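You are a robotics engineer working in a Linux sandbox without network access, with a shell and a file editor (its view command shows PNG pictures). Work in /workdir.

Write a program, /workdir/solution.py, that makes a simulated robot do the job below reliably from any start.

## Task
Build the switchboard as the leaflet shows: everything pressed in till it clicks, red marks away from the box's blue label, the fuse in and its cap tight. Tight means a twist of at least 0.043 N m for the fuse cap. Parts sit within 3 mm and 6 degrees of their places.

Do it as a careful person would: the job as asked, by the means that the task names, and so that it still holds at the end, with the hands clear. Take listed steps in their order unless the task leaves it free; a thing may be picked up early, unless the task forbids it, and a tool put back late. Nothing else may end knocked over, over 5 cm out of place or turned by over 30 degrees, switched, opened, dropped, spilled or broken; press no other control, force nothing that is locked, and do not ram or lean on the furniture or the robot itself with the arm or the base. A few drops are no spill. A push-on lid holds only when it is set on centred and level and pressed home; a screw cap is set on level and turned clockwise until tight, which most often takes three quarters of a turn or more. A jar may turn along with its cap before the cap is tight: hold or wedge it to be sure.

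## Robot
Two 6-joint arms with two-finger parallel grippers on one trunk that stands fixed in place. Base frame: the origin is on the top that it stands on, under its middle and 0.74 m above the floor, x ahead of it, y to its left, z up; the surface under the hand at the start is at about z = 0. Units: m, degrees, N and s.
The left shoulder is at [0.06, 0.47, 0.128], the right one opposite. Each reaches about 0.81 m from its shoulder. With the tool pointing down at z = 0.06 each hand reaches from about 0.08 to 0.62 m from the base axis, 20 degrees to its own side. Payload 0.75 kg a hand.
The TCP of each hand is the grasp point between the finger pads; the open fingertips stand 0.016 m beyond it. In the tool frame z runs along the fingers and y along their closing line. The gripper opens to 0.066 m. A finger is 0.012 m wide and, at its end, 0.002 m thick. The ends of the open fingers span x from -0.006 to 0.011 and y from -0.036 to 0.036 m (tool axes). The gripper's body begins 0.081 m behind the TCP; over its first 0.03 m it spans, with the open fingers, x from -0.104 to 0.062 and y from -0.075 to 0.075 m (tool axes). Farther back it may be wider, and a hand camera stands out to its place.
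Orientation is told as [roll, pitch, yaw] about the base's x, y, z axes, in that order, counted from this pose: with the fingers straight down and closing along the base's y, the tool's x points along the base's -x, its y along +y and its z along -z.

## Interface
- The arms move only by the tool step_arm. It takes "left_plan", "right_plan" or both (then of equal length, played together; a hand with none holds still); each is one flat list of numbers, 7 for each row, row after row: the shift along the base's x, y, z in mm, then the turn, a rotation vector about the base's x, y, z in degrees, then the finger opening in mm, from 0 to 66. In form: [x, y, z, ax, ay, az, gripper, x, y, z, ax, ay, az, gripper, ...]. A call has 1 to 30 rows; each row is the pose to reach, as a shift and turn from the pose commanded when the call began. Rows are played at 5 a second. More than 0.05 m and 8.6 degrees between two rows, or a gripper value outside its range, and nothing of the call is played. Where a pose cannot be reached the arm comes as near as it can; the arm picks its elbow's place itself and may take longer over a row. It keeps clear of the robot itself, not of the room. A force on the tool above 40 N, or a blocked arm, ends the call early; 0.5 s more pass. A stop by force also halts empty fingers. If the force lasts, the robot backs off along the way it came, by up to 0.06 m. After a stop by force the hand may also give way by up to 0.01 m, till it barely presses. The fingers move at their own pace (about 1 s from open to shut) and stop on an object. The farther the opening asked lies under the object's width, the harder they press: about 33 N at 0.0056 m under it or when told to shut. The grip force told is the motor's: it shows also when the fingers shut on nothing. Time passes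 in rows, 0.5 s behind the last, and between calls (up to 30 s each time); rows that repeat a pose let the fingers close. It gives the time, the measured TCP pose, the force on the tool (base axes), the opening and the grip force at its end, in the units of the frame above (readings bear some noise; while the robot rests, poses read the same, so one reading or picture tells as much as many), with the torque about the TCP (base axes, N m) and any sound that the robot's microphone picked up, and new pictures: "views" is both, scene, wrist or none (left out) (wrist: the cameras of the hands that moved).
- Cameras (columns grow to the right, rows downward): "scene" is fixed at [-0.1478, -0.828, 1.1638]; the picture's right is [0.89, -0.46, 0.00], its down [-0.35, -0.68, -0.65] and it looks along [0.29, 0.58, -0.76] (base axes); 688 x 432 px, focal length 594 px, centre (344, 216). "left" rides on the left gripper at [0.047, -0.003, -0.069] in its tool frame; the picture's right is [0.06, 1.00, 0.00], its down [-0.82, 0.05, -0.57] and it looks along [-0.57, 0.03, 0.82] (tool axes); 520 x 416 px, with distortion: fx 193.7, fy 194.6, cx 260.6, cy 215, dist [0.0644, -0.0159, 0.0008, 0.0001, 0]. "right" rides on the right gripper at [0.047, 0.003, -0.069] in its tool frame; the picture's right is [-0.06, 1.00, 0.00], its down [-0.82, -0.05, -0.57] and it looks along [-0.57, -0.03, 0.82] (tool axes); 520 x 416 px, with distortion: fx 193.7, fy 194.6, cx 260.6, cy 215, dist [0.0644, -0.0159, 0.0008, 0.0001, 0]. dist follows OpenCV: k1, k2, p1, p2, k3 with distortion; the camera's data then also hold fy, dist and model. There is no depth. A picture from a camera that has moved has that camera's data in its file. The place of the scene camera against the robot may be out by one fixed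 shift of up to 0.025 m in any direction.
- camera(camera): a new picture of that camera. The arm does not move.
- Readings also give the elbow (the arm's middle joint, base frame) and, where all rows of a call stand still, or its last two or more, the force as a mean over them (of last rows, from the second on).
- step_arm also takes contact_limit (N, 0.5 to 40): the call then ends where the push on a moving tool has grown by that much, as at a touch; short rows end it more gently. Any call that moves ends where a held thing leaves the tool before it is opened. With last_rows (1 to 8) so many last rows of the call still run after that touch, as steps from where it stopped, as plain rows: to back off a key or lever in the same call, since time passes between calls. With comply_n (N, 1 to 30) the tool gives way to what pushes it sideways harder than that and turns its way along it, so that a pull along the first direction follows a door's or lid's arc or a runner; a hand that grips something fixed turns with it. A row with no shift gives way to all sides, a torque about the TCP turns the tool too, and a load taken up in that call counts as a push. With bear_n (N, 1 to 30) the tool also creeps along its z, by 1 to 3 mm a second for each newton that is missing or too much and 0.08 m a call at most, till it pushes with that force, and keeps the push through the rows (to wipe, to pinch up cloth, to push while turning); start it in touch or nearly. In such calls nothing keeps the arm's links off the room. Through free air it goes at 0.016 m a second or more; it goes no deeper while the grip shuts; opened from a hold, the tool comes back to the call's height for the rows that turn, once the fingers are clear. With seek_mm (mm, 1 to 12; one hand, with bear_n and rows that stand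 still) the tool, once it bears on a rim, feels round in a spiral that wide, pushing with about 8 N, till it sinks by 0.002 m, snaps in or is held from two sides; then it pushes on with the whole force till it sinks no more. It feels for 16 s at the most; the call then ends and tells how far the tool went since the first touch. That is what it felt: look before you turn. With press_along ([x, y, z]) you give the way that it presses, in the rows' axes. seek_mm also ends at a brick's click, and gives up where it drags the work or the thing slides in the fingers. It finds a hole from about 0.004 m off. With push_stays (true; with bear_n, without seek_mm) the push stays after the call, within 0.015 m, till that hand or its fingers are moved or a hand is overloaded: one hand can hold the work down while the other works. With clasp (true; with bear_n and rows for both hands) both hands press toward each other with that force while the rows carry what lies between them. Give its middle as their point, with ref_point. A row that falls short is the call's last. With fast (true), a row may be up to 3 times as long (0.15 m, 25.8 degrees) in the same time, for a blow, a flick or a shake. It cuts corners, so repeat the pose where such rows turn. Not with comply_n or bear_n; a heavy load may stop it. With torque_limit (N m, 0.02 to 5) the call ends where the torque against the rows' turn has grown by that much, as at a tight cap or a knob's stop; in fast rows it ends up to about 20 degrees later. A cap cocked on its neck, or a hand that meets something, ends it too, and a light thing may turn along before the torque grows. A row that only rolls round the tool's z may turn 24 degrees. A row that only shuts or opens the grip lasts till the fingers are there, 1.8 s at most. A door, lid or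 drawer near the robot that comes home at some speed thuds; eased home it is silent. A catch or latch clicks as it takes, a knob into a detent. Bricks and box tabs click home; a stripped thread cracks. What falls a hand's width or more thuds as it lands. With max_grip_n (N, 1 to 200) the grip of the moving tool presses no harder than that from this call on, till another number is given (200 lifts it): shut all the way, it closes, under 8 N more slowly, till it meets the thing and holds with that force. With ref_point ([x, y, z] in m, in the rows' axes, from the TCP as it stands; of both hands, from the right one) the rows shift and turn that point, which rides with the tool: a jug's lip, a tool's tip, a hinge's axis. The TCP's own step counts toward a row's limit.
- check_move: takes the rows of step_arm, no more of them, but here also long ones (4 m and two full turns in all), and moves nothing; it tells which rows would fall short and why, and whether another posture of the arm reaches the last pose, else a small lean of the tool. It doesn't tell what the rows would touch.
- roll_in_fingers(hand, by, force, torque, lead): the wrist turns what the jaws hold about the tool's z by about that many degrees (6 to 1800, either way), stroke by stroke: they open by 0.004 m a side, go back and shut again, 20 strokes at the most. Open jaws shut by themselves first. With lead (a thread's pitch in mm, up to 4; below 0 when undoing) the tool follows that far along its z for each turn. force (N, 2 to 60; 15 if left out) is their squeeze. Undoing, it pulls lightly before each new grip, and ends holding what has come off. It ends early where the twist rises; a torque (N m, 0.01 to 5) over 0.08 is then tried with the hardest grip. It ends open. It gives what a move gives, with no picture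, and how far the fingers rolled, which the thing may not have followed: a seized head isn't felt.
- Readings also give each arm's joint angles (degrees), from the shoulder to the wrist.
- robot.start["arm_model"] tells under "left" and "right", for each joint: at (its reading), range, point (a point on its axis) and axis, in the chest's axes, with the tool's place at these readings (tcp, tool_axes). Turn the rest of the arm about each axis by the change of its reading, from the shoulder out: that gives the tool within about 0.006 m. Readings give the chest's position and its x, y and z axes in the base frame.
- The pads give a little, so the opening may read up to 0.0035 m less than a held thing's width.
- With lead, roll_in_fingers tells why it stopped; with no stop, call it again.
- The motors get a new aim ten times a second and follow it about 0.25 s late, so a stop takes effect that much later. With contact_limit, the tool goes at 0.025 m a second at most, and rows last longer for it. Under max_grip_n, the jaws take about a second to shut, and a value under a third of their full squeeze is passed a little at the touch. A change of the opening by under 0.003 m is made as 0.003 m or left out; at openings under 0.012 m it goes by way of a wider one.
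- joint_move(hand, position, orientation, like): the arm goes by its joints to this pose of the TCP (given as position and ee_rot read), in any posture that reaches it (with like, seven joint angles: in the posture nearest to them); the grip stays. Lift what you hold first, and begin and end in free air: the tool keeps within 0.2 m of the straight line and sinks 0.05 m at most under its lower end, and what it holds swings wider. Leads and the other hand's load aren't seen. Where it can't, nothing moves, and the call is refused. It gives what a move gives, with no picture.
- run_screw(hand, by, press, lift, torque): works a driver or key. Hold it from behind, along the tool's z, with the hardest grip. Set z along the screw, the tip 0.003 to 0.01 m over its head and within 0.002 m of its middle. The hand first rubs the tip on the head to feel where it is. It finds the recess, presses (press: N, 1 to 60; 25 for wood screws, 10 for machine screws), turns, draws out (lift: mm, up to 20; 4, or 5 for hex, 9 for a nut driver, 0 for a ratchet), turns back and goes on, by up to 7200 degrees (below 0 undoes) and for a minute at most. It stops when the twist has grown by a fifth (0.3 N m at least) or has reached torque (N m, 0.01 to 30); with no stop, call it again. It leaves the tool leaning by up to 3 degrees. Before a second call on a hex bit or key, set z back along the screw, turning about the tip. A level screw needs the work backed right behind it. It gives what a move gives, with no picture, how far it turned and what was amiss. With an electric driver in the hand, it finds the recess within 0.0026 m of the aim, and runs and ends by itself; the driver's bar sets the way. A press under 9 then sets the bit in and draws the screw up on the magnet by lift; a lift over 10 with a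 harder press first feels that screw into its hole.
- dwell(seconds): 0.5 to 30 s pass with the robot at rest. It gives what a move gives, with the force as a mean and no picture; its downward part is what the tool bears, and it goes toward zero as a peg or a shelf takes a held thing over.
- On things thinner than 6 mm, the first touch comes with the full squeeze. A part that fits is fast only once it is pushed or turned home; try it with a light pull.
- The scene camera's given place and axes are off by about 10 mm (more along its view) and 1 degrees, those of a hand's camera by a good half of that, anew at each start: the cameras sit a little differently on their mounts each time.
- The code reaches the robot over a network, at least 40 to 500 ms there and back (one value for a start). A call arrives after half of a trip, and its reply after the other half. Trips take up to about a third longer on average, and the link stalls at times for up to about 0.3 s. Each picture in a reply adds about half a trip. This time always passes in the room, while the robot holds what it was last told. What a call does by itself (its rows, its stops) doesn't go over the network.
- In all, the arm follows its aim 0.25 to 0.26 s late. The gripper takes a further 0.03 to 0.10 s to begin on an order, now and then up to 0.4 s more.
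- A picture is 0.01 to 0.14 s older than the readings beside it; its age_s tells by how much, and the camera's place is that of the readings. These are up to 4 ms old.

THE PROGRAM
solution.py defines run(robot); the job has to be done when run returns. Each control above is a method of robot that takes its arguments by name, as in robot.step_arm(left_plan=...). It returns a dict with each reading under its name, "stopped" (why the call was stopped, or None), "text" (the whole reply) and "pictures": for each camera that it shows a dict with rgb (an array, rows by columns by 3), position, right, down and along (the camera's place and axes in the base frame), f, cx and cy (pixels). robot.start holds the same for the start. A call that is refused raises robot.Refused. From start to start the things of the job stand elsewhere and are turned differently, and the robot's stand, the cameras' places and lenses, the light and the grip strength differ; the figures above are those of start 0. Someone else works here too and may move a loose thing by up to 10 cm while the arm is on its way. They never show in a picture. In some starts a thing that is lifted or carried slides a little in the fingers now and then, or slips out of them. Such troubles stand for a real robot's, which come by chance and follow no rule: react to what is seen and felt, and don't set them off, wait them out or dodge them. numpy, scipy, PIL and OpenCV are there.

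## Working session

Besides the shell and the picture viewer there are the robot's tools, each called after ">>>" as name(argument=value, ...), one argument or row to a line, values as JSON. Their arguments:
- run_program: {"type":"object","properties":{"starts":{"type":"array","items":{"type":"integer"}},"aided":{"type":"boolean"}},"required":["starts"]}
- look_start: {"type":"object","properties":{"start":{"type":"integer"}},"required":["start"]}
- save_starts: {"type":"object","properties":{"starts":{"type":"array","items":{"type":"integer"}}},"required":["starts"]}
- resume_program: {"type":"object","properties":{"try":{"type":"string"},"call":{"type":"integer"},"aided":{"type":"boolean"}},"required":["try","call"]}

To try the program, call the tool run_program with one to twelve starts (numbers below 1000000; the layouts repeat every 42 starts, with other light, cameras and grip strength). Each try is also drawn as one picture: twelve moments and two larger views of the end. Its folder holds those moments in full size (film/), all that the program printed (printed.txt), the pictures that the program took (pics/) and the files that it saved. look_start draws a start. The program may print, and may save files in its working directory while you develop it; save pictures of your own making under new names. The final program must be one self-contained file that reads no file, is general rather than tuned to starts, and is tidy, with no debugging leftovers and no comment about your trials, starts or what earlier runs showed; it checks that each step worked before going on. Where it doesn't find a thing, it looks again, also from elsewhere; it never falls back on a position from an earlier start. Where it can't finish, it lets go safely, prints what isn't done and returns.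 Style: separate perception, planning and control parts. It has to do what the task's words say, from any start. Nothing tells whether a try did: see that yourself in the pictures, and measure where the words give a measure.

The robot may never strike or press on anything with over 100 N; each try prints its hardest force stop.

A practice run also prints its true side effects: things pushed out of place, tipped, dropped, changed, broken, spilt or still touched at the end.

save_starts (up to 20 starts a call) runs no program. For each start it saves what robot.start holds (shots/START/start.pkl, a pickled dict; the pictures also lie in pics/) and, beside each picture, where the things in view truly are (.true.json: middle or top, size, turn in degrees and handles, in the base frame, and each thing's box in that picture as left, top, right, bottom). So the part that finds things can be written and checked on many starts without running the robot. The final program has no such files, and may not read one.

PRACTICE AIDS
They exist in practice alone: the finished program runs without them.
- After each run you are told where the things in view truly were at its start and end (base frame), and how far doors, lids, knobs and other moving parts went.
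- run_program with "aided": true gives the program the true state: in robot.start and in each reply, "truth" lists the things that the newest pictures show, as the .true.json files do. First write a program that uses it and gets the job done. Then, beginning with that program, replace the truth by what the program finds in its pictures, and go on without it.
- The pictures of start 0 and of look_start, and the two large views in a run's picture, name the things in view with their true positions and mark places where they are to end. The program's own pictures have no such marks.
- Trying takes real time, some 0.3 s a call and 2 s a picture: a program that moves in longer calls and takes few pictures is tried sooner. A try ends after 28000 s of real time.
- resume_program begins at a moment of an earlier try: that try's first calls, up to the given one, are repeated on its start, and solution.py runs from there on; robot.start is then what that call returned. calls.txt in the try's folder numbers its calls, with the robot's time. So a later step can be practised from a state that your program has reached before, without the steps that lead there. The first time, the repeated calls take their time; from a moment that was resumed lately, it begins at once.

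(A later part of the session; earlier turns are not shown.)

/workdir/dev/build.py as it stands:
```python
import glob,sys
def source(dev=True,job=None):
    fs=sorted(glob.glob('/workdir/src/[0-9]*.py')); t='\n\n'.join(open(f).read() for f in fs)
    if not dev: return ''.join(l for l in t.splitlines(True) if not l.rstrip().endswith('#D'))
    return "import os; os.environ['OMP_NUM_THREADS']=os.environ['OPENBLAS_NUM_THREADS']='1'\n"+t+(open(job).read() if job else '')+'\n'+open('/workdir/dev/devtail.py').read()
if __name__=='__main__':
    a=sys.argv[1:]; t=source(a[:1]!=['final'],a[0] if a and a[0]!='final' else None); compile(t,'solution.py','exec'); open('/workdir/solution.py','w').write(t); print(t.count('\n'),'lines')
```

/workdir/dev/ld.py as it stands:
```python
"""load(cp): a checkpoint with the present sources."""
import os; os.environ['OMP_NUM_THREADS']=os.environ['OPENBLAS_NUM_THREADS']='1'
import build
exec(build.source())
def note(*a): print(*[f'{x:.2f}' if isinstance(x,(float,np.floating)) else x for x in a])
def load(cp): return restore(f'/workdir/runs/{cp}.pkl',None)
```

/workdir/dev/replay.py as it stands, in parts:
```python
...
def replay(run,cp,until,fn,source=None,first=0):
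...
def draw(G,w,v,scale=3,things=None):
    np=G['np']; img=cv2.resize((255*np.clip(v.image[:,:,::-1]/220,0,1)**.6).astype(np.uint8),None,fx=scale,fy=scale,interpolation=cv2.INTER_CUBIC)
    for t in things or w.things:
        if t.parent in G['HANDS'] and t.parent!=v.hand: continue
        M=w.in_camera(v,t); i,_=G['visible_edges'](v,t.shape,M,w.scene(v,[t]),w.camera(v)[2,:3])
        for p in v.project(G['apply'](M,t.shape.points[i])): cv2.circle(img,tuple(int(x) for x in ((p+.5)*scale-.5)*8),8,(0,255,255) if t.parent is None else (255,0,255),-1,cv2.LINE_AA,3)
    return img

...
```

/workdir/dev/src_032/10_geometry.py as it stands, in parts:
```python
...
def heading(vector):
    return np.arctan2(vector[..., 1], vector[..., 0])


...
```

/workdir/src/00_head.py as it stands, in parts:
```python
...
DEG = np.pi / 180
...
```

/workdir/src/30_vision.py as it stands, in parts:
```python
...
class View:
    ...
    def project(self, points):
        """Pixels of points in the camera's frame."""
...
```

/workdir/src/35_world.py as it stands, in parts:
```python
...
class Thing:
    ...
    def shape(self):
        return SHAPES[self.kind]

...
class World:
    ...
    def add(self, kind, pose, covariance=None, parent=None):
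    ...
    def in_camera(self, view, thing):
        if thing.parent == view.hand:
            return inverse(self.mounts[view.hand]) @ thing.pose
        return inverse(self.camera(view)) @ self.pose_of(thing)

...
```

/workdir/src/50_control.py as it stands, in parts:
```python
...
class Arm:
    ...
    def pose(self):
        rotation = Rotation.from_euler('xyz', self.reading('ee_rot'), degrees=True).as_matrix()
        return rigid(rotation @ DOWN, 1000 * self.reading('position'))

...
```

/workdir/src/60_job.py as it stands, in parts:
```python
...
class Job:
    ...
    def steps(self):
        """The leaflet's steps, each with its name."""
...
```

View /workdir/dev/m1.png

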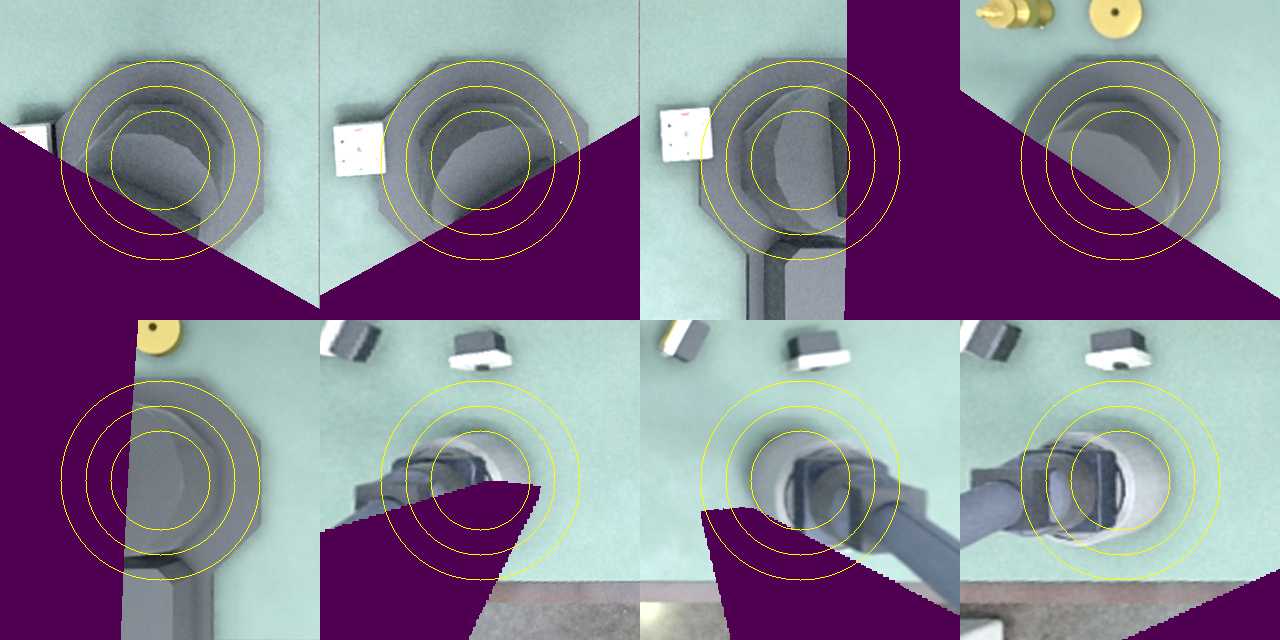

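```bash
cd /workdir; grep -n -B6 -A42 -m1 "plan pilot" runs/033_start88/notes.txt | cut -c1-235 | grep -v "bear\|borne"; python - <<'E'
import pickle,numpy as np
for run in ('033_start88','033_start98','033_start124'):
    L=pickle.load(open(f'/workdir/runs/{run}/log.pkl','rb')); seen=set()
    for n,(name,kw,r) in enumerate(L):
        if name=='step_arm' and ('out of reach' in r['text'] or r['stopped']):
            h='left' if 'left_plan' in kw else 'right'; key=tuple(np.round(r[h+'_position'],2))
            if key in seen: continue
            seen.add(key); t=r['text']; i=t.find('out of reach')
            print(run[-8:],n,h,r[h+'_position'],r[h+'_ee_rot'],r[h+'_joint angles'],t[i+45:i+130].split('\n')[0] if i>0 else r['stopped'][:60])
E
```

```text
184-[418 p108] CHECKPOINT 9 call 418
185-[421 p109]   inspect pilot light 556.51 inf
186-[423 p109]    check [145.78 374.9   17.51] left hand would fall short: row 18, 19 (row 18: the arm would meet the robot's body; short by 0.047 m and 0.0 degrees; no clear posture reaches the last pose from here)
187-[425 p109]    check [142.76 359.75  16.18] left hand would fall short: row 18, 19 (row 18: the arm would meet the robot's body; short by 0.04 m and 0.0 degrees; another posture of the arm reaches the last pose)
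188-[426 p109]    check [142.93 360.61  17.14] left hand would fall short: row 18, 19 (row 18: the arm would meet the robot's body; short by 0.04 m and 0.0 degrees; another posture of the arm reaches the last pose)
189-[428 p109]    check [151.58 370.2   19.04] left hand would fall short: row 22, 23 (row 22: the arm would meet the robot's body; short by 0.039 m and 0.0 degrees; no clear posture reaches the last pose from here; it does with the to
190:[430 p109]   plan pilot light 30.34 [('l', 0, 15, 1.8), ('l', 11, 15, 1.3), ('l', 11, 32, 0.5), ('l', 14, 52, 1.5), ('l', 14, 0, 0.0), ('l', 1, 0, 0.4)] 32 20
191-[431 p109] stop left left hand out of reach, approached as far as the arm can: row 7 (row 7: joint 5 at its end (1 is at the shoulder); short by 0.026 m and 1.0 degrees)
192-[432 p109] stop left left hand out of reach, approached as far as the arm can: row 1 (row 1: joint 5 at its end (1 is at the shoulder); short by 0.013 m and 0.0 degrees)
193-[433 p109] stop left left hand out of reach, approached as far as the arm can: row 1 (row 1: joint 5 at its end (1 is at the shoulder); short by 0.01 m and 1.0 degrees)
194-[433 p109] TROUBLE the left arm was stopped on its way
195-[435 p109]    check [145.78 374.9   17.51] left hand would fall short: row 18, 19 (row 18: the arm would meet the robot's body; short by 0.043 m and 0.0 degrees; no clear posture reaches the last pose from here; it does with the to
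196-[437 p109]   plan pilot light 25.79 [('l', 0, 34, 1.7), ('l', 13, 34, 1.6), ('r', 13, 32, 0.5), ('r', 6, 52, 1.5), ('l', 6, 0, 0.0), ('l', 1, 0, 0.4)] 27 8
197-[440 p110]   take pilot light 16 True [-0.03 -0.08  0.    0.01 -0.01  0.01]
198-[441 p110] stop left left hand out of reach, approached as far as the arm can: row 1 (row 1: the arm would meet the robot's body; short by 0.005 m and 1.0 degrees)
199-[442 p111]   take pilot light 0 True [-0.02 -0.09  0.03  0.01 -0.01  0.01]
200-[443 p111] stop left left hand out of reach, approached as far as the arm can: row 1 (row 1: the arm would meet the robot's body; short by 0.013 m and 1.0 degrees)
201-[444 p111] stop left left hand out of reach, approached as far as the arm can: row 1 (row 1: the arm would meet the robot's body; short by 0.012 m and 1.0 degrees)
202-[445 p111] stop left left hand out of reach, approached as far as the arm can: row 1 (row 1: the arm would meet the robot's body; short by 0.012 m and 1.0 degrees)
203-[446 p111]   grip [-19.39  -1.63  31.71] opening 0.00 38.20
204-[449 p112] TROUBLE the grip on the pilot light is wrong
205-[451 p112]    check [145.76 374.62  17.55] left hand would fall short: row 7, 8 (row 7: the arm would meet the robot's body; short by 0.048 m and 0.0 degrees; no clear posture reaches the last pose from here; it does with the tool 
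206-[454 p112]    check [151.56 369.94  19.08] left hand would fall short: row 15, 16 (row 15: the arm would meet the robot's body; short by 0.039 m and 0.0 degrees; no clear posture reaches the last pose from here; it does with the to
207-[456 p112]   plan pilot light 30.34 [('l', 0, 15, 1.8), ('l', 11, 15, 1.3), ('l', 11, 32, 0.5), ('l', 14, 52, 1.5), ('l', 14, 0, 0.0), ('l', 1, 0, 0.4)] 32 20
208-[457 p112] stop left left hand out of reach, approached as far as the arm can: row 1 (row 1: the arm would meet the robot's body; short by 0.005 m and 8.0 degrees)
209-[458 p112] stop left left hand out of reach, approached as far as the arm can: row 9 (row 9: joint 5 at its end (1 is at the shoulder); short by 0.007 m and 0.0 degrees)
210-[459 p112] stop left left hand out of reach, approached as far as the arm can: row 1 (row 1: joint 5 at its end (1 is at the shoulder); short by 0.006 m and 1.0 degrees)
211-[459 p112] TROUBLE the left arm was stopped on its way
212-[461 p112]    check [145.76 374.62  17.55] left hand would fall short: row 7, 8 (row 7: the arm would meet the robot's body; short by 0.044 m and 0.0 degrees; no clear posture reaches the last pose from here; it does with the tool 
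213-[464 p112]    check [151.56 369.94  19.08] left hand would fall short: row 15, 16 (row 15: the arm would meet the robot's body; short by 0.034 m and 0.0 degrees; no clear posture reaches the last pose from here; it does with the to
214-[466 p112]   plan pilot light 30.34 [('l', 0, 15, 1.8), ('l', 11, 15, 1.3), ('l', 11, 32, 0.5), ('l', 14, 52, 1.5), ('l', 14, 0, 0.0), ('l', 1, 0, 0.4)] 32 20
215-[468 p113]   take pilot light 16 True [ 0.01  0.09  0.14  0.08 -0.03 -0.01]
216-[470 p114]   take pilot light 0 True [ 0.02  0.11  0.22  0.04 -0.01  0.04]
217-[472 p114]   grip [ 0.21  1.05 -0.07] opening 31.30 32.00
218-[474 p115]    SLID pilot light 0.72 0.98 [ 0.32  0.03  3.14  0.77 -7.74 -2.03]
219-[474 p115]   held [  1.54   0.11   1.31   1.14 -12.04  -2.03]
220-[476 p115]   plan pilot light 15.12 [('l', 36, 27, 0.7), ('l', 36, 32, 0.5), ('l', 20, 52, 1.5), ('l', 20, 0, 0.0), ('l', 1, 0, 0.4)] 32 5
221-[481 p116]   set down [-0.68  1.22  0.35  0.16 -0.07  0.29]
222-[485 p117]   plan pilot light 14.45 [('l', 0, 32, 0.5), ('l', 14, 52, 1.5), ('l', 14, 0, 0.0), ('l', 1, 0, 0.4)] 15 4
223-[487 p118]   take pilot light 16 True [-0.03  0.08 -0.19  0.13  0.1  -0.02]
224-[489 p119]   take pilot light 0 True [-0.04  0.08 -0.23  0.11  0.16 -0.  ]
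225-[491 p119]   grip [ 0.91  1.01 -0.06] opening 43.90 45.00
226-[493 p120]   held [0.96 0.08 0.99 0.02 1.31 0.27]
227-[495 p120]   plan pilot light 8.07 [('l', 20, 53, 1.7), ('l', 20, 0, 0.0), ('l', 1, 0, 0.4)] 14 3
228-[501 p121]   set down [-0.13 -0.16  0.09 -0.19 -0.2   0.32]
229-[504 p122]   plan pilot light 6.41 [('l', 0, 0, 0.0), ('l', 1, 0, 0.4)] 2 2
230-[506 p123]   take pilot light 16 True [ 0.21 -0.03 -0.04  0.04 -0.02  0.03]
231-[508 p124]   take pilot light 0 True [ 0.2  -0.06 -0.05  0.01  0.02  0.  ]
232-[510 p124]   grip [-0.11 -0.7  -0.92] opening 43.90 45.00
_start88 431 left [0.2519, 0.479, 0.2751] [-5.9, 41.7, 36.3] [-20.0, -10.4, 0.0, 102.4, 20.5, 125.5, 24.9] n: row 7 (row 7: joint 5 at its end (1 is at the shoulder); short by 0.026 m and 1.0 
_start88 441 left [0.1427, 0.3512, 0.0532] [-0.5, 33.1, -103.9] [75.6, -7.2, 0.0, 142.4, -15.1, 75.4, -20.4] n: row 1 (row 1: the arm would meet the robot's body; short by 0.005 m and 1.0 degree
_start88 457 left [0.1408, 0.3553, 0.0914] [-0.8, 33.6, -104.0] [75.7, -13.7, 0.0, 139.6, -14.6, 85.0, -22.8] n: row 1 (row 1: the arm would meet the robot's body; short by 0.005 m and 8.0 degree
_start88 458 left [0.1422, 0.3583, 0.2919] [-0.6, 33.6, -104.2] [75.4, -24.8, 0.0, 108.5, -18.4, 125.4, -35.5] n: row 9 (row 9: joint 5 at its end (1 is at the shoulder); short by 0.007 m and 0.0 
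_start88 546 left [0.0378, 0.3124, 0.2903] [-4.5, 30.0, -130.8] [107.3, -19.4, 0.0, 103.3, -9.0, 125.3, -25.7] n: row 3 (row 3: joint 5 at its end (1 is at the shoulder); short by 0.008 m and 3.0 
_start98 630 right [0.0832, -0.3402, 0.1028] [4.1, 39.6, 111.1] [92.1, -9.0, 0.0, 135.3, -8.1, 92.9, -15.1] n: row 9 (row 9: the arm would meet the robot's body; short by 0.023 m and 0.0 degree
_start98 632 right [0.0842, -0.3343, 0.2599] [4.0, 39.9, 111.4] [92.1, -18.6, 0.0, 112.2, -10.3, 125.4, -20.8] n: row 7 (row 7: joint 5 at its end (1 is at the shoulder); short by 0.011 m and 0.0 
_start98 651 right [0.0844, -0.3354, 0.2592] [3.7, 40.2, 110.6] [92.0, -18.7, 0.0, 112.5, -10.3, 125.4, -20.3] n: row 7 (row 7: joint 5 at its end (1 is at the shoulder); short by 0.012 m and 0.0 
_start98 673 right [0.0862, -0.3339, 0.2596] [4.3, 40.1, 111.7] [91.6, -18.5, 0.0, 112.2, -10.6, 125.3, -21.7] n: row 7 (row 7: joint 5 at its end (1 is at the shoulder); short by 0.013 m and 0.0 
_start98 751 right [0.0801, -0.3407, 0.2653] [3.8, 39.8, 126.1] [100.5, -21.7, 0.0, 113.7, -15.4, 125.3, -28.9] n: row 7 (row 7: joint 5 at its end (1 is at the shoulder); short by 0.008 m and 0.0 
start124 1109 left [0.522, 0.2224, 0.1024] [-2.9, 42.0, 83.7] [13.7, 29.7, 0.0, 81.5, 45.7, 66.7, 80.4] stopped in row 22 (left hand): the force on the tool passed 
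start124 1454 left [-0.0144, 0.0969, 0.1901] [1.1, 41.1, -177.6] [118.8, 14.7, 0.0, 87.3, -35.5, 99.1, -58.4] n: row 16 (row 16: the arm would meet the robot's body; short by 0.011 m and 0.0 degr
start124 1455 left [-0.0187, 0.096, 0.1923] [1.5, 41.4, -178.3] [119.5, 14.8, 0.0, 86.9, -36.0, 99.3, -58.6] n: row 11 (row 11: the arm would meet the robot's body; short by 0.011 m and 0.0 degr
start124 1456 left [-0.0175, 0.0967, 0.2229] [2.1, 41.8, -177.5] [119.6, 13.8, 0.0, 82.7, -37.0, 103.7, -61.3] n: row 23 (row 23: the arm would meet the robot's body; short by 0.009 m and 0.0 degr
start124 1476 left [-0.0162, 0.0955, 0.2266] [1.8, 41.7, -177.8] [119.2, 13.8, 0.0, 81.8, -37.0, 104.2, -62.2] n: row 23 (row 23: the arm would meet the robot's body; short by 0.014 m and 0.0 degr
```

```bash
cd /workdir; awk -F'[][ ]' '$2>=545 && $2<=790' runs/033_start138/notes.txt | grep -v "bear\|borne\|take .* True\| check " | cut -c1-190
```

```text
[548 p139]   grip [ 0.41 -0.68 -0.75] opening 43.90 45.00
[550 p140]   held [-0.08  0.18 -0.44  0.12  0.47 -0.24]
[550 p140]   plan bell push 0.53 [('l', 1, 0, 0.5)] 1 1
[551 p140] stop left stopped in row 5 (left hand): the held thing left the tool; the commanded pose is now the measured one
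[551 p140] TROUBLE the bell push slipped out of the fingers
[551 p140]   SEARCH [113.2  127.28   0.  ] [[61.0, 6.0, 14.0], [335.0, 504.0, 12.0], [540.0, 518.0, 22.0], [473.0, -70.0, 19.0], [446.0, 456.0, 12.0], [480.0, 28.0, 22.0], [110.0, 119.0, 15.
[583 p151]   adopt? fuse holder True [-25.  79.  18.] score 0.73 in 0.75 around 0.85 shown 1.00 0
[594 p151]   plan fuse holder 34.07 [('l', 0, 30, 1.9), ('l', 25, 29, 0.4), ('l', 25, 52, 1.8), ('l', 31, 42, 5.9), ('r', 31, 32, 0.5), ('r', 14, 52, 1.5)] 81 17
[602 p153]   grip [-0.02  0.62  0.31] opening 36.90 38.20
[604 p154]   held [-1.74  0.13  2.84  0.09  0.12  0.02]
[604 p154]   route [5833.4, 5740.7, 6147.6, 2757.5, 345.9, 607.3, 350.7]
[612 p154] TROUBLE no way was found to move the fuse holder
[612 p154]   SEARCH [116.71 -85.78   0.  ] [[335.0, 507.0, 12.0], [61.0, 6.0, 14.0], [540.0, 518.0, 22.0], [473.0, -70.0, 19.0], [-34.0, 88.0, 10.0], [169.0, 600.0, 11.0], [446.0, 456.0, 12.
[614 p155]   adopt? fuse holder True [125. -70.  18.] score 1.00 in 0.87 around 0.74 shown 1.00 0
[616 p155]   plan fuse holder 23.83 [('r', 0, 52, 1.9), ('r', 32, 42, 5.9), ('r', 32, 32, 0.5), ('r', 14, 52, 1.5)] 77 4
[626 p157]   grip [-1.96  1.76 -0.63] opening 36.90 38.20
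[628 p158]   held [-1.26  0.01  0.25  0.29 -0.83  0.46]
[629 p158]   plan fuse holder 13.84 [('r', 25, 43, 5.8), ('r', 25, 32, 0.5), ('r', 11, 52, 1.5)] 31 3
[632 p159]    SLID fuse holder 0.52 0.86 [ 0.17 -0.11 -0.83 -0.13 -0.24 -0.08]
[635 p159]   set down [ 4.11 -1.42 -1.23 -0.08 -0.45  0.39]
[638 p160]   plan fuse holder 8.04 [('r', 0, 32, 0.5), ('r', 8, 52, 1.5)] 16 2
[645 p162]   grip [-0.31 -0.93 -1.17] opening 43.90 45.00
[647 p163]   held [-0.6  -0.11 -1.27 -0.18  0.95 -0.32]
[648 p163]   plan fuse holder 1.94 [('r', 11, 53, 1.9)] 15 1
[650 p163]     heard heard: thud | stopped in row 13 (right hand): the held thing left the tool; the commanded pose is now the measured one
[650 p163] stop right heard: thud | stopped in row 13 (right hand): the held thing left the tool; the commanded pose is now the measured one
[650 p163] TROUBLE the fuse holder slipped out of the fingers
[650 p163]   SEARCH [ 117.9  -139.53    0.  ] [[335.0, 507.0, 12.0], [61.0, 6.0, 14.0], [540.0, 518.0, 22.0], [473.0, -70.0, 19.0], [-34.0, 88.0, 10.0], [169.0, 600.0, 11.0], [446.0, 456.0, 
[660 p166]    measure frame False score 0.41 len 405 in 0.44 shown 0.99 d [ 0.29  1.73  0.93  0.12 -0.85 -0.85]
[671 p169]    measure frame False score 0.21 len 531 in 0.19 shown 0.43 d [ 0.16 -0.14  0.01 -0.01 -0.01 -0.23]
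[682 p172]    measure box False score 0.96 len 245 in 0.00 shown 0.06 d [ 0.2  -1.03  0.19  0.03 -0.03 -0.01]
[690 p176]    measure frame False score 0.35 len 148 in 0.37 shown 1.00 d [ 3.08  0.95  1.39 -0.14  0.18 -0.02]
[696 p179]    measure frame False score 0.51 len 115 in 0.52 shown 0.53 d [ 2.54  0.44  1.33 -0.12  0.2  -0.1 ]
[696 p179]   route [11.1, 21.8, 21.8, 21.8, 66.1, 34.2, 58.2]
[700 p181]    measure frame False score 0.31 len 326 in 0.45 shown 1.00 d [ 1.43 -1.24  0.49 -0.22  0.39  0.4 ]
[702 p182]    measure frame False score 0.35 len 161 in 0.27 shown 0.73 d [ 0.6   0.31  0.17 -0.27  0.09 -0.27]
[702 p182]   adopt? frame True [ 415. -136.    4.] score 0.99 in 0.90 around 0.79 shown 0.73 1
[715 p188]   adopt? fuse holder True [ 419. -116.   18.] score 0.76 in 0.76 around 0.70 shown 1.00 0
[718 p188]   plan fuse holder 31.74 [('r', 0, 0, 0.0), ('r', 17, 0, 0.0), ('r', 17, 52, 1.8), ('r', 32, 42, 5.9), ('r', 32, 32, 0.5), ('r', 14, 52, 1.5)] 81 6
[720 p189]    measure fuse holder False score 0.41 len 281 in 0.93 shown 1.00 d [-0.79  0.99 -1.81 -0.23  0.44 -0.25]
[720 p189]   take fuse holder 16 False [ 0.01  0.03  0.    0.   -0.    0.04]
[720 p189] TROUBLE the fuse holder is not clearly seen
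[727 p189]   plan fuse holder 31.80 [('r', 0, 7, 0.0), ('r', 17, 7, 0.0), ('r', 17, 52, 1.8), ('r', 32, 42, 5.9), ('r', 32, 32, 0.5), ('r', 14, 52, 1.5)] 81 12
[732 p191]    measure fuse holder False score 0.42 len 368 in 0.73 shown 1.00 d [-0.07  0.02 -0.29 -0.11  0.06  0.34]
[732 p191]   take fuse holder 0 False [ 1.29  0.35 -0.05  0.24  0.1   1.79]
[734 p191]   grip [ 0.01 -0.13  0.75] opening 36.90 38.20
[736 p192]    SLID fuse holder 0.58 0.88 [  9.52  -0.29   0.33  -0.29 -20.77   0.25]
[736 p192]   held [  9.32  -0.31   0.99  -0.33 -20.84   0.26]
[743 p192] TROUBLE no way was found to move the fuse holder
[743 p192]   SEARCH [115.36 -90.42   0.  ] [[336.0, 509.0, 12.0], [61.0, 5.0, 14.0], [172.0, 600.0, 11.0], [540.0, 518.0, 22.0], [474.0, -73.0, 18.0], [478.0, -8.0, 22.0], [-34.0, 88.0, 10.0
[749 p194]   adopt? fuse holder True [121. -82.  16.] score 0.93 in 0.84 around 1.00 shown 1.00 0
[751 p194]   plan fuse holder 23.79 [('r', 0, 52, 1.9), ('r', 32, 42, 5.9), ('r', 32, 32, 0.5), ('r', 14, 52, 1.5)] 77 4
[759 p196]   grip [ 0.65 -0.05 -0.14] opening 36.90 38.20
[761 p197]   held [ 1.06 -0.15  0.37  0.51 -0.69 -0.02]
[762 p197]   plan fuse holder 13.83 [('r', 25, 43, 5.8), ('r', 25, 32, 0.5), ('r', 11, 52, 1.5)] 31 3
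[768 p198]   set down [ 3.39  1.5  -0.46  0.13 -0.01 -0.51]
[771 p199]   plan fuse holder 8.04 [('r', 0, 32, 0.5), ('r', 8, 52, 1.5)] 16 2
[775 p200]   plan bell push 8.05 [('r', 0, 32, 0.5), ('r', 8, 52, 1.5)] 16 2
[781 p202]   grip [ 0.37 -0.7   0.16] opening 43.90 45.00
[783 p203]   held [ 0.26 -0.03  0.12 -0.03  0.52 -0.11]
[784 p203]   plan bell push 1.60 [('r', 11, 53, 1.6)] 15 1
[790 p204]   set down [-0.46  0.69  0.83  0.34  0.   -0.16]
```

```bash
cd /workdir; awk -F'[][ ]' '$2>=700 && $2<=815' runs/033_start117/notes.txt | grep -v "take .* True\| check " | cut -c1-170 | head -64; python - <<'E'
import pickle,numpy as np
LAY=pickle.load(open('/workdir/dev/layouts.pkl','rb'))
P={}
for l in (LAY.values() if isinstance(LAY,dict) else LAY):
    for t in l: P.setdefault(t['name'],[]).append(t['centre'])
for k,v in P.items(): v=np.array(v)*1000; print(k,len(v),v.min(0)[:2],v.max(0)[:2])
E
```

```text
[709 p180]   grip [ 1.26 -0.42  1.12] opening 57.50 58.60
[711 p181]    SLID frame 0.44 0.77 [ 3.22 -0.09 -0.1  -0.14 -7.87  0.06]
[711 p181]   held [ 4.47 -0.07  1.1  -0.04 -8.07  0.1 ]
[711 p181]   plan frame 0.39 [('r', 1, 8, 0.4)] 1 1
[714 p182]    measure box False score 0.30 len 903 in 0.21 shown 0.15 d [-0.33 -0.64 -0.05 -0.05  0.03  1.01]
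[716 p183]    measure box False score 0.35 len 631 in 0.07 shown 0.11 d [-0.47  0.22  0.05  0.04 -0.04  1.2 ]
[716 p183]    measure socket False score 0.08 len 88 in 0.59 shown 0.30 d [ 0.26  0.65 -0.09 -0.12  0.01 -0.15]
[716 p183]    measure regulator False score 0.26 len 310 in 0.74 shown 0.78 d [ 0.53  0.19 -0.33 -0.11  0.13  1.01]
[716 p183]    measure socket False score 0.27 len 437 in 0.58 shown 1.00 d [-1.47  0.1   0.13 -0.11 -0.09  0.81]
[716 p183]    measure switch False score 0.16 len 202 in 0.59 shown 1.00 d [ 0.43  0.94  0.2  -0.29  0.01 -0.37]
[716 p183]    measure bell push False score 0.26 len 242 in 0.25 shown 0.90 d [-1.1  -0.3   0.63  0.47 -0.59  1.34]
[716 p183]    measure switch False score 0.00 len 0 in 0.81 shown 0.48 d [0. 0. 0. 0. 0. 0.]
[719 p184]    measure frame False score 0.41 len 694 in 0.82 shown 0.51 d [ 0.04 -0.11 -0.05  0.04 -0.04  0.01]
[719 p184] TROUBLE the box had moved
[720 p184]   plan frame 0.04 [('r', 2, 8, 0.0)] 1 1
[725 p185]   set down [0.3  0.65 0.65 0.33 0.09 0.02]
[728 p186]   plan frame 7.00 [('r', 0, 0, 0.0), ('r', 1, 0, 0.0)] 2 2
[733 p188]    measure box False score 0.41 len 174 in 0.72 shown 0.13 d [-0.04 -0.3   1.11 -0.24 -0.14 -0.07]
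[737 p188]   grip [-0.24  0.86 -0.7 ] opening 57.50 58.60
[739 p189]   held [ 0.12 -0.09 -0.48 -0.33 -0.16  0.15]
[739 p189]   plan frame 0.00 [('r', 1, 0, 0.0)] 1 1
[741 p190]    measure box False score 0.37 len 1612 in 0.16 shown 0.20 d [ 0.56  0.8  -0.29  0.13 -0.09  0.1 ]
[743 p191]    measure box False score 0.26 len 360 in 0.04 shown 0.13 d [ 0.32  0.   -0.3   0.01 -0.07 -0.01]
[743 p191]    measure socket False score 0.10 len 194 in 0.65 shown 0.83 d [ 0.03  0.08  0.01 -0.03  0.02 -0.09]
[743 p191]    measure regulator False score 0.04 len 184 in 0.83 shown 0.61 d [ 0.13  0.03 -0.01 -0.01  0.08  0.05]
[743 p191]    measure socket False score 0.22 len 542 in 0.65 shown 0.76 d [ 0.07  1.1  -0.71 -0.66  0.19 -0.17]
[743 p191]    measure switch False score 0.19 len 95 in 0.66 shown 0.90 d [-0.04 -0.26 -0.2   0.17 -0.02  0.05]
[743 p191]    measure bell push False score 0.25 len 254 in 0.31 shown 0.86 d [-0.01 -0.29  0.47  0.47 -0.03  0.02]
[743 p191]    measure switch False score 0.00 len 0 in 0.67 shown 0.32 d [0. 0. 0. 0. 0. 0.]
[747 p192]    measure box False score 0.62 len 728 in 0.36 shown 0.37 d [ 1.27  0.36 -0.06  0.03 -0.13  0.35]
[747 p192]   refind 0.80 [ 0.88 16.01 -0.02 -0.   -0.02  1.03]
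[747 p192] TROUBLE the box had moved
[748 p192]   plan frame 0.00 [('r', 2, 0, 0.0)] 1 1
[753 p193]   set down [-0.03  0.94  0.43 -0.17 -0.12 -0.04]
[756 p194]   plan frame 7.00 [('r', 0, 0, 0.0), ('r', 1, 0, 0.0)] 2 2
[762 p196]   grip [ 0.07  0.09 -0.03] opening 57.50 58.60
[764 p197]   held [-0.07  0.03 -0.    0.12 -0.09 -0.01]
[764 p197]   plan frame 0.00 [('r', 1, 0, 0.0)] 1 1
[768 p199]   align [ 0.21 -1.37  2.68  0.04  0.24  0.17] [ 0.29  0.25  0.78  0.07 -0.11  0.01] True
[776 p199]   insert [0. 0. 0.] [-0.37  0.01  1.48  0.07  0.15  0.23]
[777 p200]   inserted [-0.11 -0.02  1.43  0.07  0.14  0.29]
[778 p200]    bear 10 [ 0.9  1.7 13.2] [-0.04 -0.19  1.02]
[779 p200]    bear 15 [ 1.2  1.8 18. ] [-0.04 -0.19  1.02]
[780 p200]    bear 20 [-2.2 -2.6 17.8] [ 0.05 -0.08  1.02]
[781 p200]     heard heard: snap
[781 p200]    bear 24 [ 1.4  2.9 22.6] [ 0.15 -0.08 -0.26]
[785 p201]   SEATED frame 0 frame True [ 0.01  0.02 -0.06  0.13 -0.06  0.25]
[785 p201] CHECKPOINT 4 call 785
[785 p201]   plan frame 7.46 [('l', 0, 7, 0.0), ('l', 1, 7, 0.4)] 2 2
[793 p203]   grip [-0.94 -0.69  0.08] opening 57.50 58.60
[795 p204]   held [-1.11  0.04  0.32 -0.09 -0.06  0.1 ]
[795 p204]   plan frame 0.47 [('l', 1, 7, 0.5)] 1 1
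[799 p206]   align [-0.72  0.29  3.91 -0.18 -0.11  0.04] [-0.04 -0.29  0.18 -0.05 -0.    0.  ] True
[805 p206]    borne 1.11 [ 1.9 -2.9  7.5]
[807 p206]    bear 8 [ 1.7 -2.  15.1] [ 0.31 -0.18  0.9 ]
[808 p206]   insert [0. 0. 0.] [ 0.25 -0.06  1.5   0.12 -0.12 -0.08]
[809 p207]   inserted [ 0.42 -0.19  1.68  0.12 -0.08 -0.07]
[810 p207]    bear 10 [-3.1  3.8 10.5] [ 0.21 -0.21  1.08]
[811 p207]    bear 15 [-2.1  2.6 16.9] [ 0.21 -0.21  0.98]
[812 p207]    bear 20 [-1.2  2.  19.3] [ 0.01 -0.11  0.78]
[813 p207]     heard heard: snap
[813 p207]    bear 24 [ 1.5 -1.1 21.8] [ 0.11 -0.02 -0.02]
switchboard box 42 [ 209. -244.] [448. 144.]
cartridge fuse 37 [ 195. -481.] [ 474. -185.]
switch module 126 [   0. -242.] [567. 420.]
socket module 84 [  28. -603.] [566. 123.]
fuse holder module 42 [  47. -169.] [518. 393.]
pilot light module 41 [  76. -212.] [541. 372.]
bell push module 42 [  55. -160.] [528. 460.]
fan regulator module 42 [  69. -601.] [475. -28.]
regulator knob 42 [ -10. -558.] [499. 244.]
fuse cap 40 [  50. -459.] [591.  67.]
cover frame 84 [ 134. -609.] [599. 427.]
fuse block 33 [ 195. -463.] [ 470. -185.]
switchboard leaflet 14 [ 563. -119.] [669. 104.]
lamp finial 2 [400. 425.] [400. 425.]
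lamp oil bowl 1 [330. 465.] [330. 465.]
```

```bash
cd /workdir; awk -F'[][ ]' '$2>=835 && $2<=890' runs/033_start88/notes.txt | cut -c1-150 | grep -v " check \|bear"; cat > dev/t33.py <<'E'
from replay import *
ims=[]
def grab(G,job,name,scale=5):
    v=G['LAST']; w=job.world; np=G['np']
    t=[t for t in w.things if t.kind==name][0]
    x,y=(v.project(G['apply'](w.in_camera(v,t),t.shape.middle))*scale).astype(int)
    ims.append(np.pad(draw(G,w,v,scale,[t]),((200,200),(200,200),(0,0)))[y:y+400,x:x+400])
for cp,until,name in (('3',845,'knob'),('3',851,'knob'),('3',866,'knob'),('2',869,'fuse')):
    def fn(job,G):
        try: list(job.steps())[-int(cp)][1]()
        except G['Trouble'] as e: print(e)
    job,G=replay('033_start88',cp,until,fn); grab(G,job,name)
cv2.imwrite('m1.png',G['np'].hstack(ims))
E
cd dev; python t33.py; cat > t34.py <<'E'
from ld import *
for k in range(14,-1,-1):
    j=load(f'033_start117/cp_{k}'); print(k,j.world.box.pose[:2,3],heading(j.world.box.pose[:,0])/DEG)
E
python t34.py
```

```text
[838 p194]   take knob 16 True [-0.54 -0.68 -0.04  0.09  0.05  0.89]
[840 p195]   take knob 0 True [-0.51 -0.51 -0.01  0.17  0.07  1.52]
[842 p195]   grip [ 1.06  0.58 -0.23] opening 23.70 24.80
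[844 p196]   held [ 0.81 -0.03 -0.86 -0.61  0.1  -1.41]
[844 p196]   plan knob 3.11 [('r', 1, 22, 3.1)] 1 1
[849 p198]   align [ 0.68 -0.16  2.17 -0.14  0.14  0.06] [-0.05 -0.14  0.23 -0.05  0.07  0.25] True
[858 p198]   insert [0. 0. 0.] [-0.53 -0.19  2.65  0.18 -0.22 -0.11]
[859 p199]   inserted [-0.49 -0.02  2.6   0.3  -0.25  0.  ]
[862 p199]     heard heard: snap
[866 p200]   SEATED knob knob True [-0.05  0.08  0.45  0.08  0.02  0.02]
[866 p200] CHECKPOINT 2 call 866
[866 p200]   plan fuse 6.43 [('r', 0, 7, 0.0), ('r', 1, 7, 0.4)] 2 2
[869 p201]    measure fuse False score 0.47 len 36 in 0.54 shown 0.84 d [-0.05 -0.59  0.57  2.79 -0.19  0.01]
[869 p201]   take fuse 16 False [ 0.04  0.05 -0.03 -0.    0.01 -0.03]
[869 p201] TROUBLE the fuse is not clearly seen
[870 p201]   plan fuse 6.43 [('r', 0, 7, 0.0), ('r', 1, 7, 0.4)] 2 4
[872 p202]    measure fuse False score 0.41 len 37 in 0.72 shown 0.84 d [-0.32 -0.44  0.58  2.09 -1.49  0.01]
[872 p202]   take fuse 16 False [ 0.    0.02 -0.01  0.01  0.01 -0.02]
[872 p202] TROUBLE the fuse is not clearly seen
[873 p202]   plan fuse 6.43 [('r', 0, 7, 0.0), ('r', 1, 7, 0.4)] 2 6
[875 p203]   take fuse 16 True [ 0.02  0.01  0.01  0.03  0.1  -0.  ]
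[877 p204]   take fuse 0 True [-0.04  0.02  0.09  0.12  0.33 -0.01]
[879 p204]   grip [ 0.01 -0.57 -0.32] opening 4.60 6
[881 p205]   held [-0.01 -0.01 -0.44  0.2  -0.76  0.03]
[881 p205]   plan fuse 0.43 [('r', 1, 8, 0.4)] 1 1
[885 p207]    measure fuse False score 0.33 len 47 in 0.65 shown 0.63 d [-0.08  0.07  0.13  0.   -0.04  0.  ]
[885 p207]   align [ 0.28 -0.92 -0.31 -0.   -0.05 -0.22] [-0.04  0.03  0.14  0.04 -0.08 -0.01] False
14 [400.65 -22.1 ] -178.743558841165
13 [401.43 -22.06] -178.92801468814298
12 [401.32 -22.34] -178.78774955418112
11 [400.36 -22.53] -178.81300382051958
10 [401.22 -22.53] -178.63796034994633
9 [402.14 -22.61] -178.69414624033058
8 [402.34 -22.97] -178.84344969756435
7 [401.94 -22.8 ] -178.78007208897145
6 [401.74 -22.23] -178.75539937065508
5 [404.29 -16.03] -177.7647643297667
4 [405.31 -30.8 ] -176.74258458623868
3 [404.85 -30.78] -176.69550196365597
2 [404.96 -30.83] -176.74406462299856
1 [404.89 -31.44] -176.79175741919866
0 [404.09 -30.78] -175.95028024842023Traceback (most recent call last):
  File "/workdir/dev/t33.py", line 12, in <module>
    job,G=replay('033_start88',cp,until,fn); grab(G,job,name)
          ~~~~~~^^^^^^^^^^^^^^^^^^^^^^^^^^^
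  File "/workdir/dev/replay.py", line 24, in replay
    try: fn(job,G)
         ~~^^^^^^^
  File "/workdir/dev/t33.py", line 10, in fn
    try: list(job.steps())[-int(cp)][1]()
         ~~~~~~~~~~~~~~~~~~~~~~~~~~~~~~^^
  File "<string>", line 2180, in fit_knob
  File "<string>", line 2172, in press_on
  File "<string>", line 2121, in leave
  File "<string>", line 2121, in <genexpr>
  File "<string>", line 2113, in settle
  File "<string>", line 1730, in look
  File "/workdir/dev/replay.py", line 9, in view
    def view(s): G['LAST']=_v(s); return G['LAST']
                           ~~^^^
  File "<string>", line 1613, in view
KeyError: 'right'
```

View /workdir/dev/m1.png

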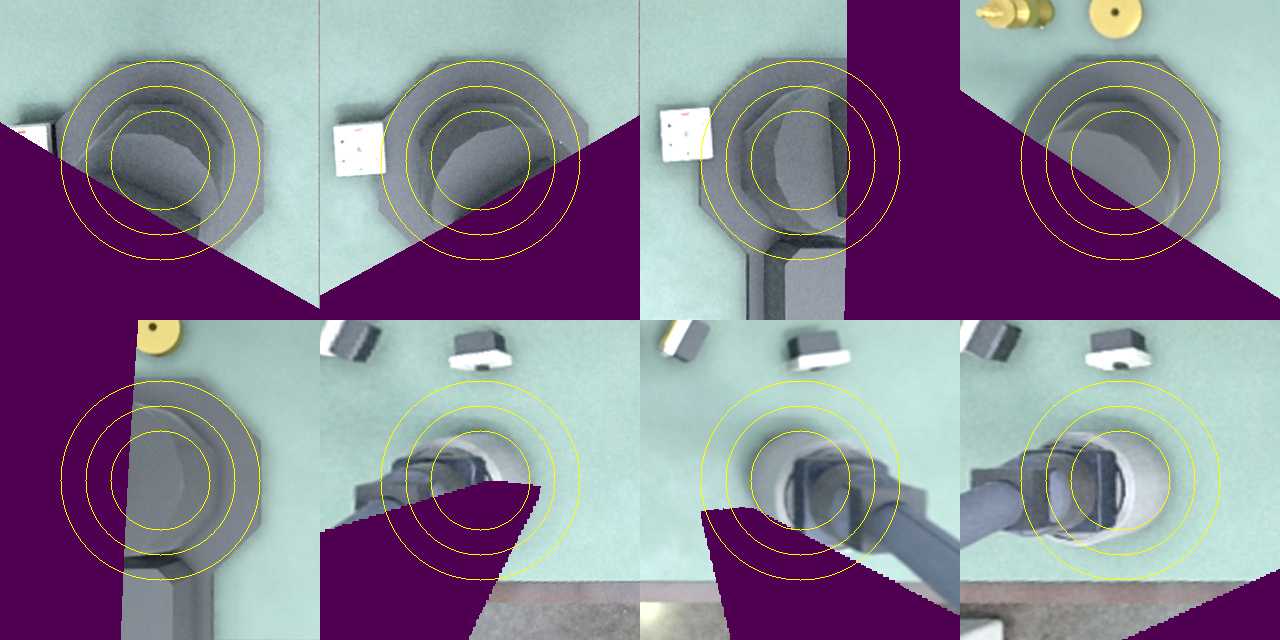

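```bash
cd /workdir/dev; sed -i "s/try: list(job.steps())\[-int(cp)\]\[1\]()/job.worker.troubles=G['Trouble'],\n        try: job.persist(list(job.steps())[-int(cp)][1])/" t33.py; python t33.py; awk -F'[][ ]' '$2>=668 && $2<=704' ../runs/033_start117/notes.txt | cut -c1-150
```

```text
[669 p171]   held [ 1.87 -0.06  0.56  0.17  0.01  0.1 ]
[669 p171]   plan regulator 0.45 [('r', 1, 7, 0.5)] 1 1
[674 p173]   align [ 0.42  0.22 -0.89 -0.6  -0.35 -0.05] [ 0.02 -0.17  0.27 -0.1  -0.14 -0.02] True
[681 p173]   insert [0. 0. 0.] [ 0.62  1.    0.13  0.08 -0.18  0.19]
[682 p174]   inserted [ 0.56  0.44 -0.13 -0.01 -0.15  0.24]
[682 p174]   let go at 4.87
[685 p175]   rest [ 0.05 -0.04  0.82 -0.12  0.05  0.01]
[691 p176]    borne 5.48 [-1.8 -3.7  5.2]
[693 p176]    bear 10 [-2.  -2.6 13.1] [-0.84 -0.01 -0.04]
[694 p176]     heard heard: snap
[694 p176]    bear 15 [-3.4 -4.6 16.9] [-0.72 -0.21 -0.66]
[697 p177]    measure box False score 0.45 len 1359 in 0.21 shown 0.24 d [-3.27  0.97 -0.6  -0.07  0.01  2.12]
[697 p177]    measure regulator False score 0.32 len 254 in 0.86 shown 0.95 d [-2.19  4.24 -0.54 -0.44 -0.07  1.82]
[698 p178]    measure box False score 0.43 len 1360 in 0.19 shown 0.24 d [-3.1   1.11 -0.82 -0.1   0.    2.12]
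[698 p178]   pushed regulator True True [-0.06 -0.14  0.79  0.18 -0.01  0.68]
[698 p178]   SEATED 8 regulator True [-0.06 -0.14  0.79  0.18 -0.01  0.68]
[698 p178] CHECKPOINT 5 call 698
[699 p178]   plan frame 9.75 [('r', 0, 0, 0.3), ('r', 1, 0, 0.0)] 2 2
[703 p179]   take frame 16 True [ 0.02 -0.27  0.17  0.05  0.08  0.02]
```

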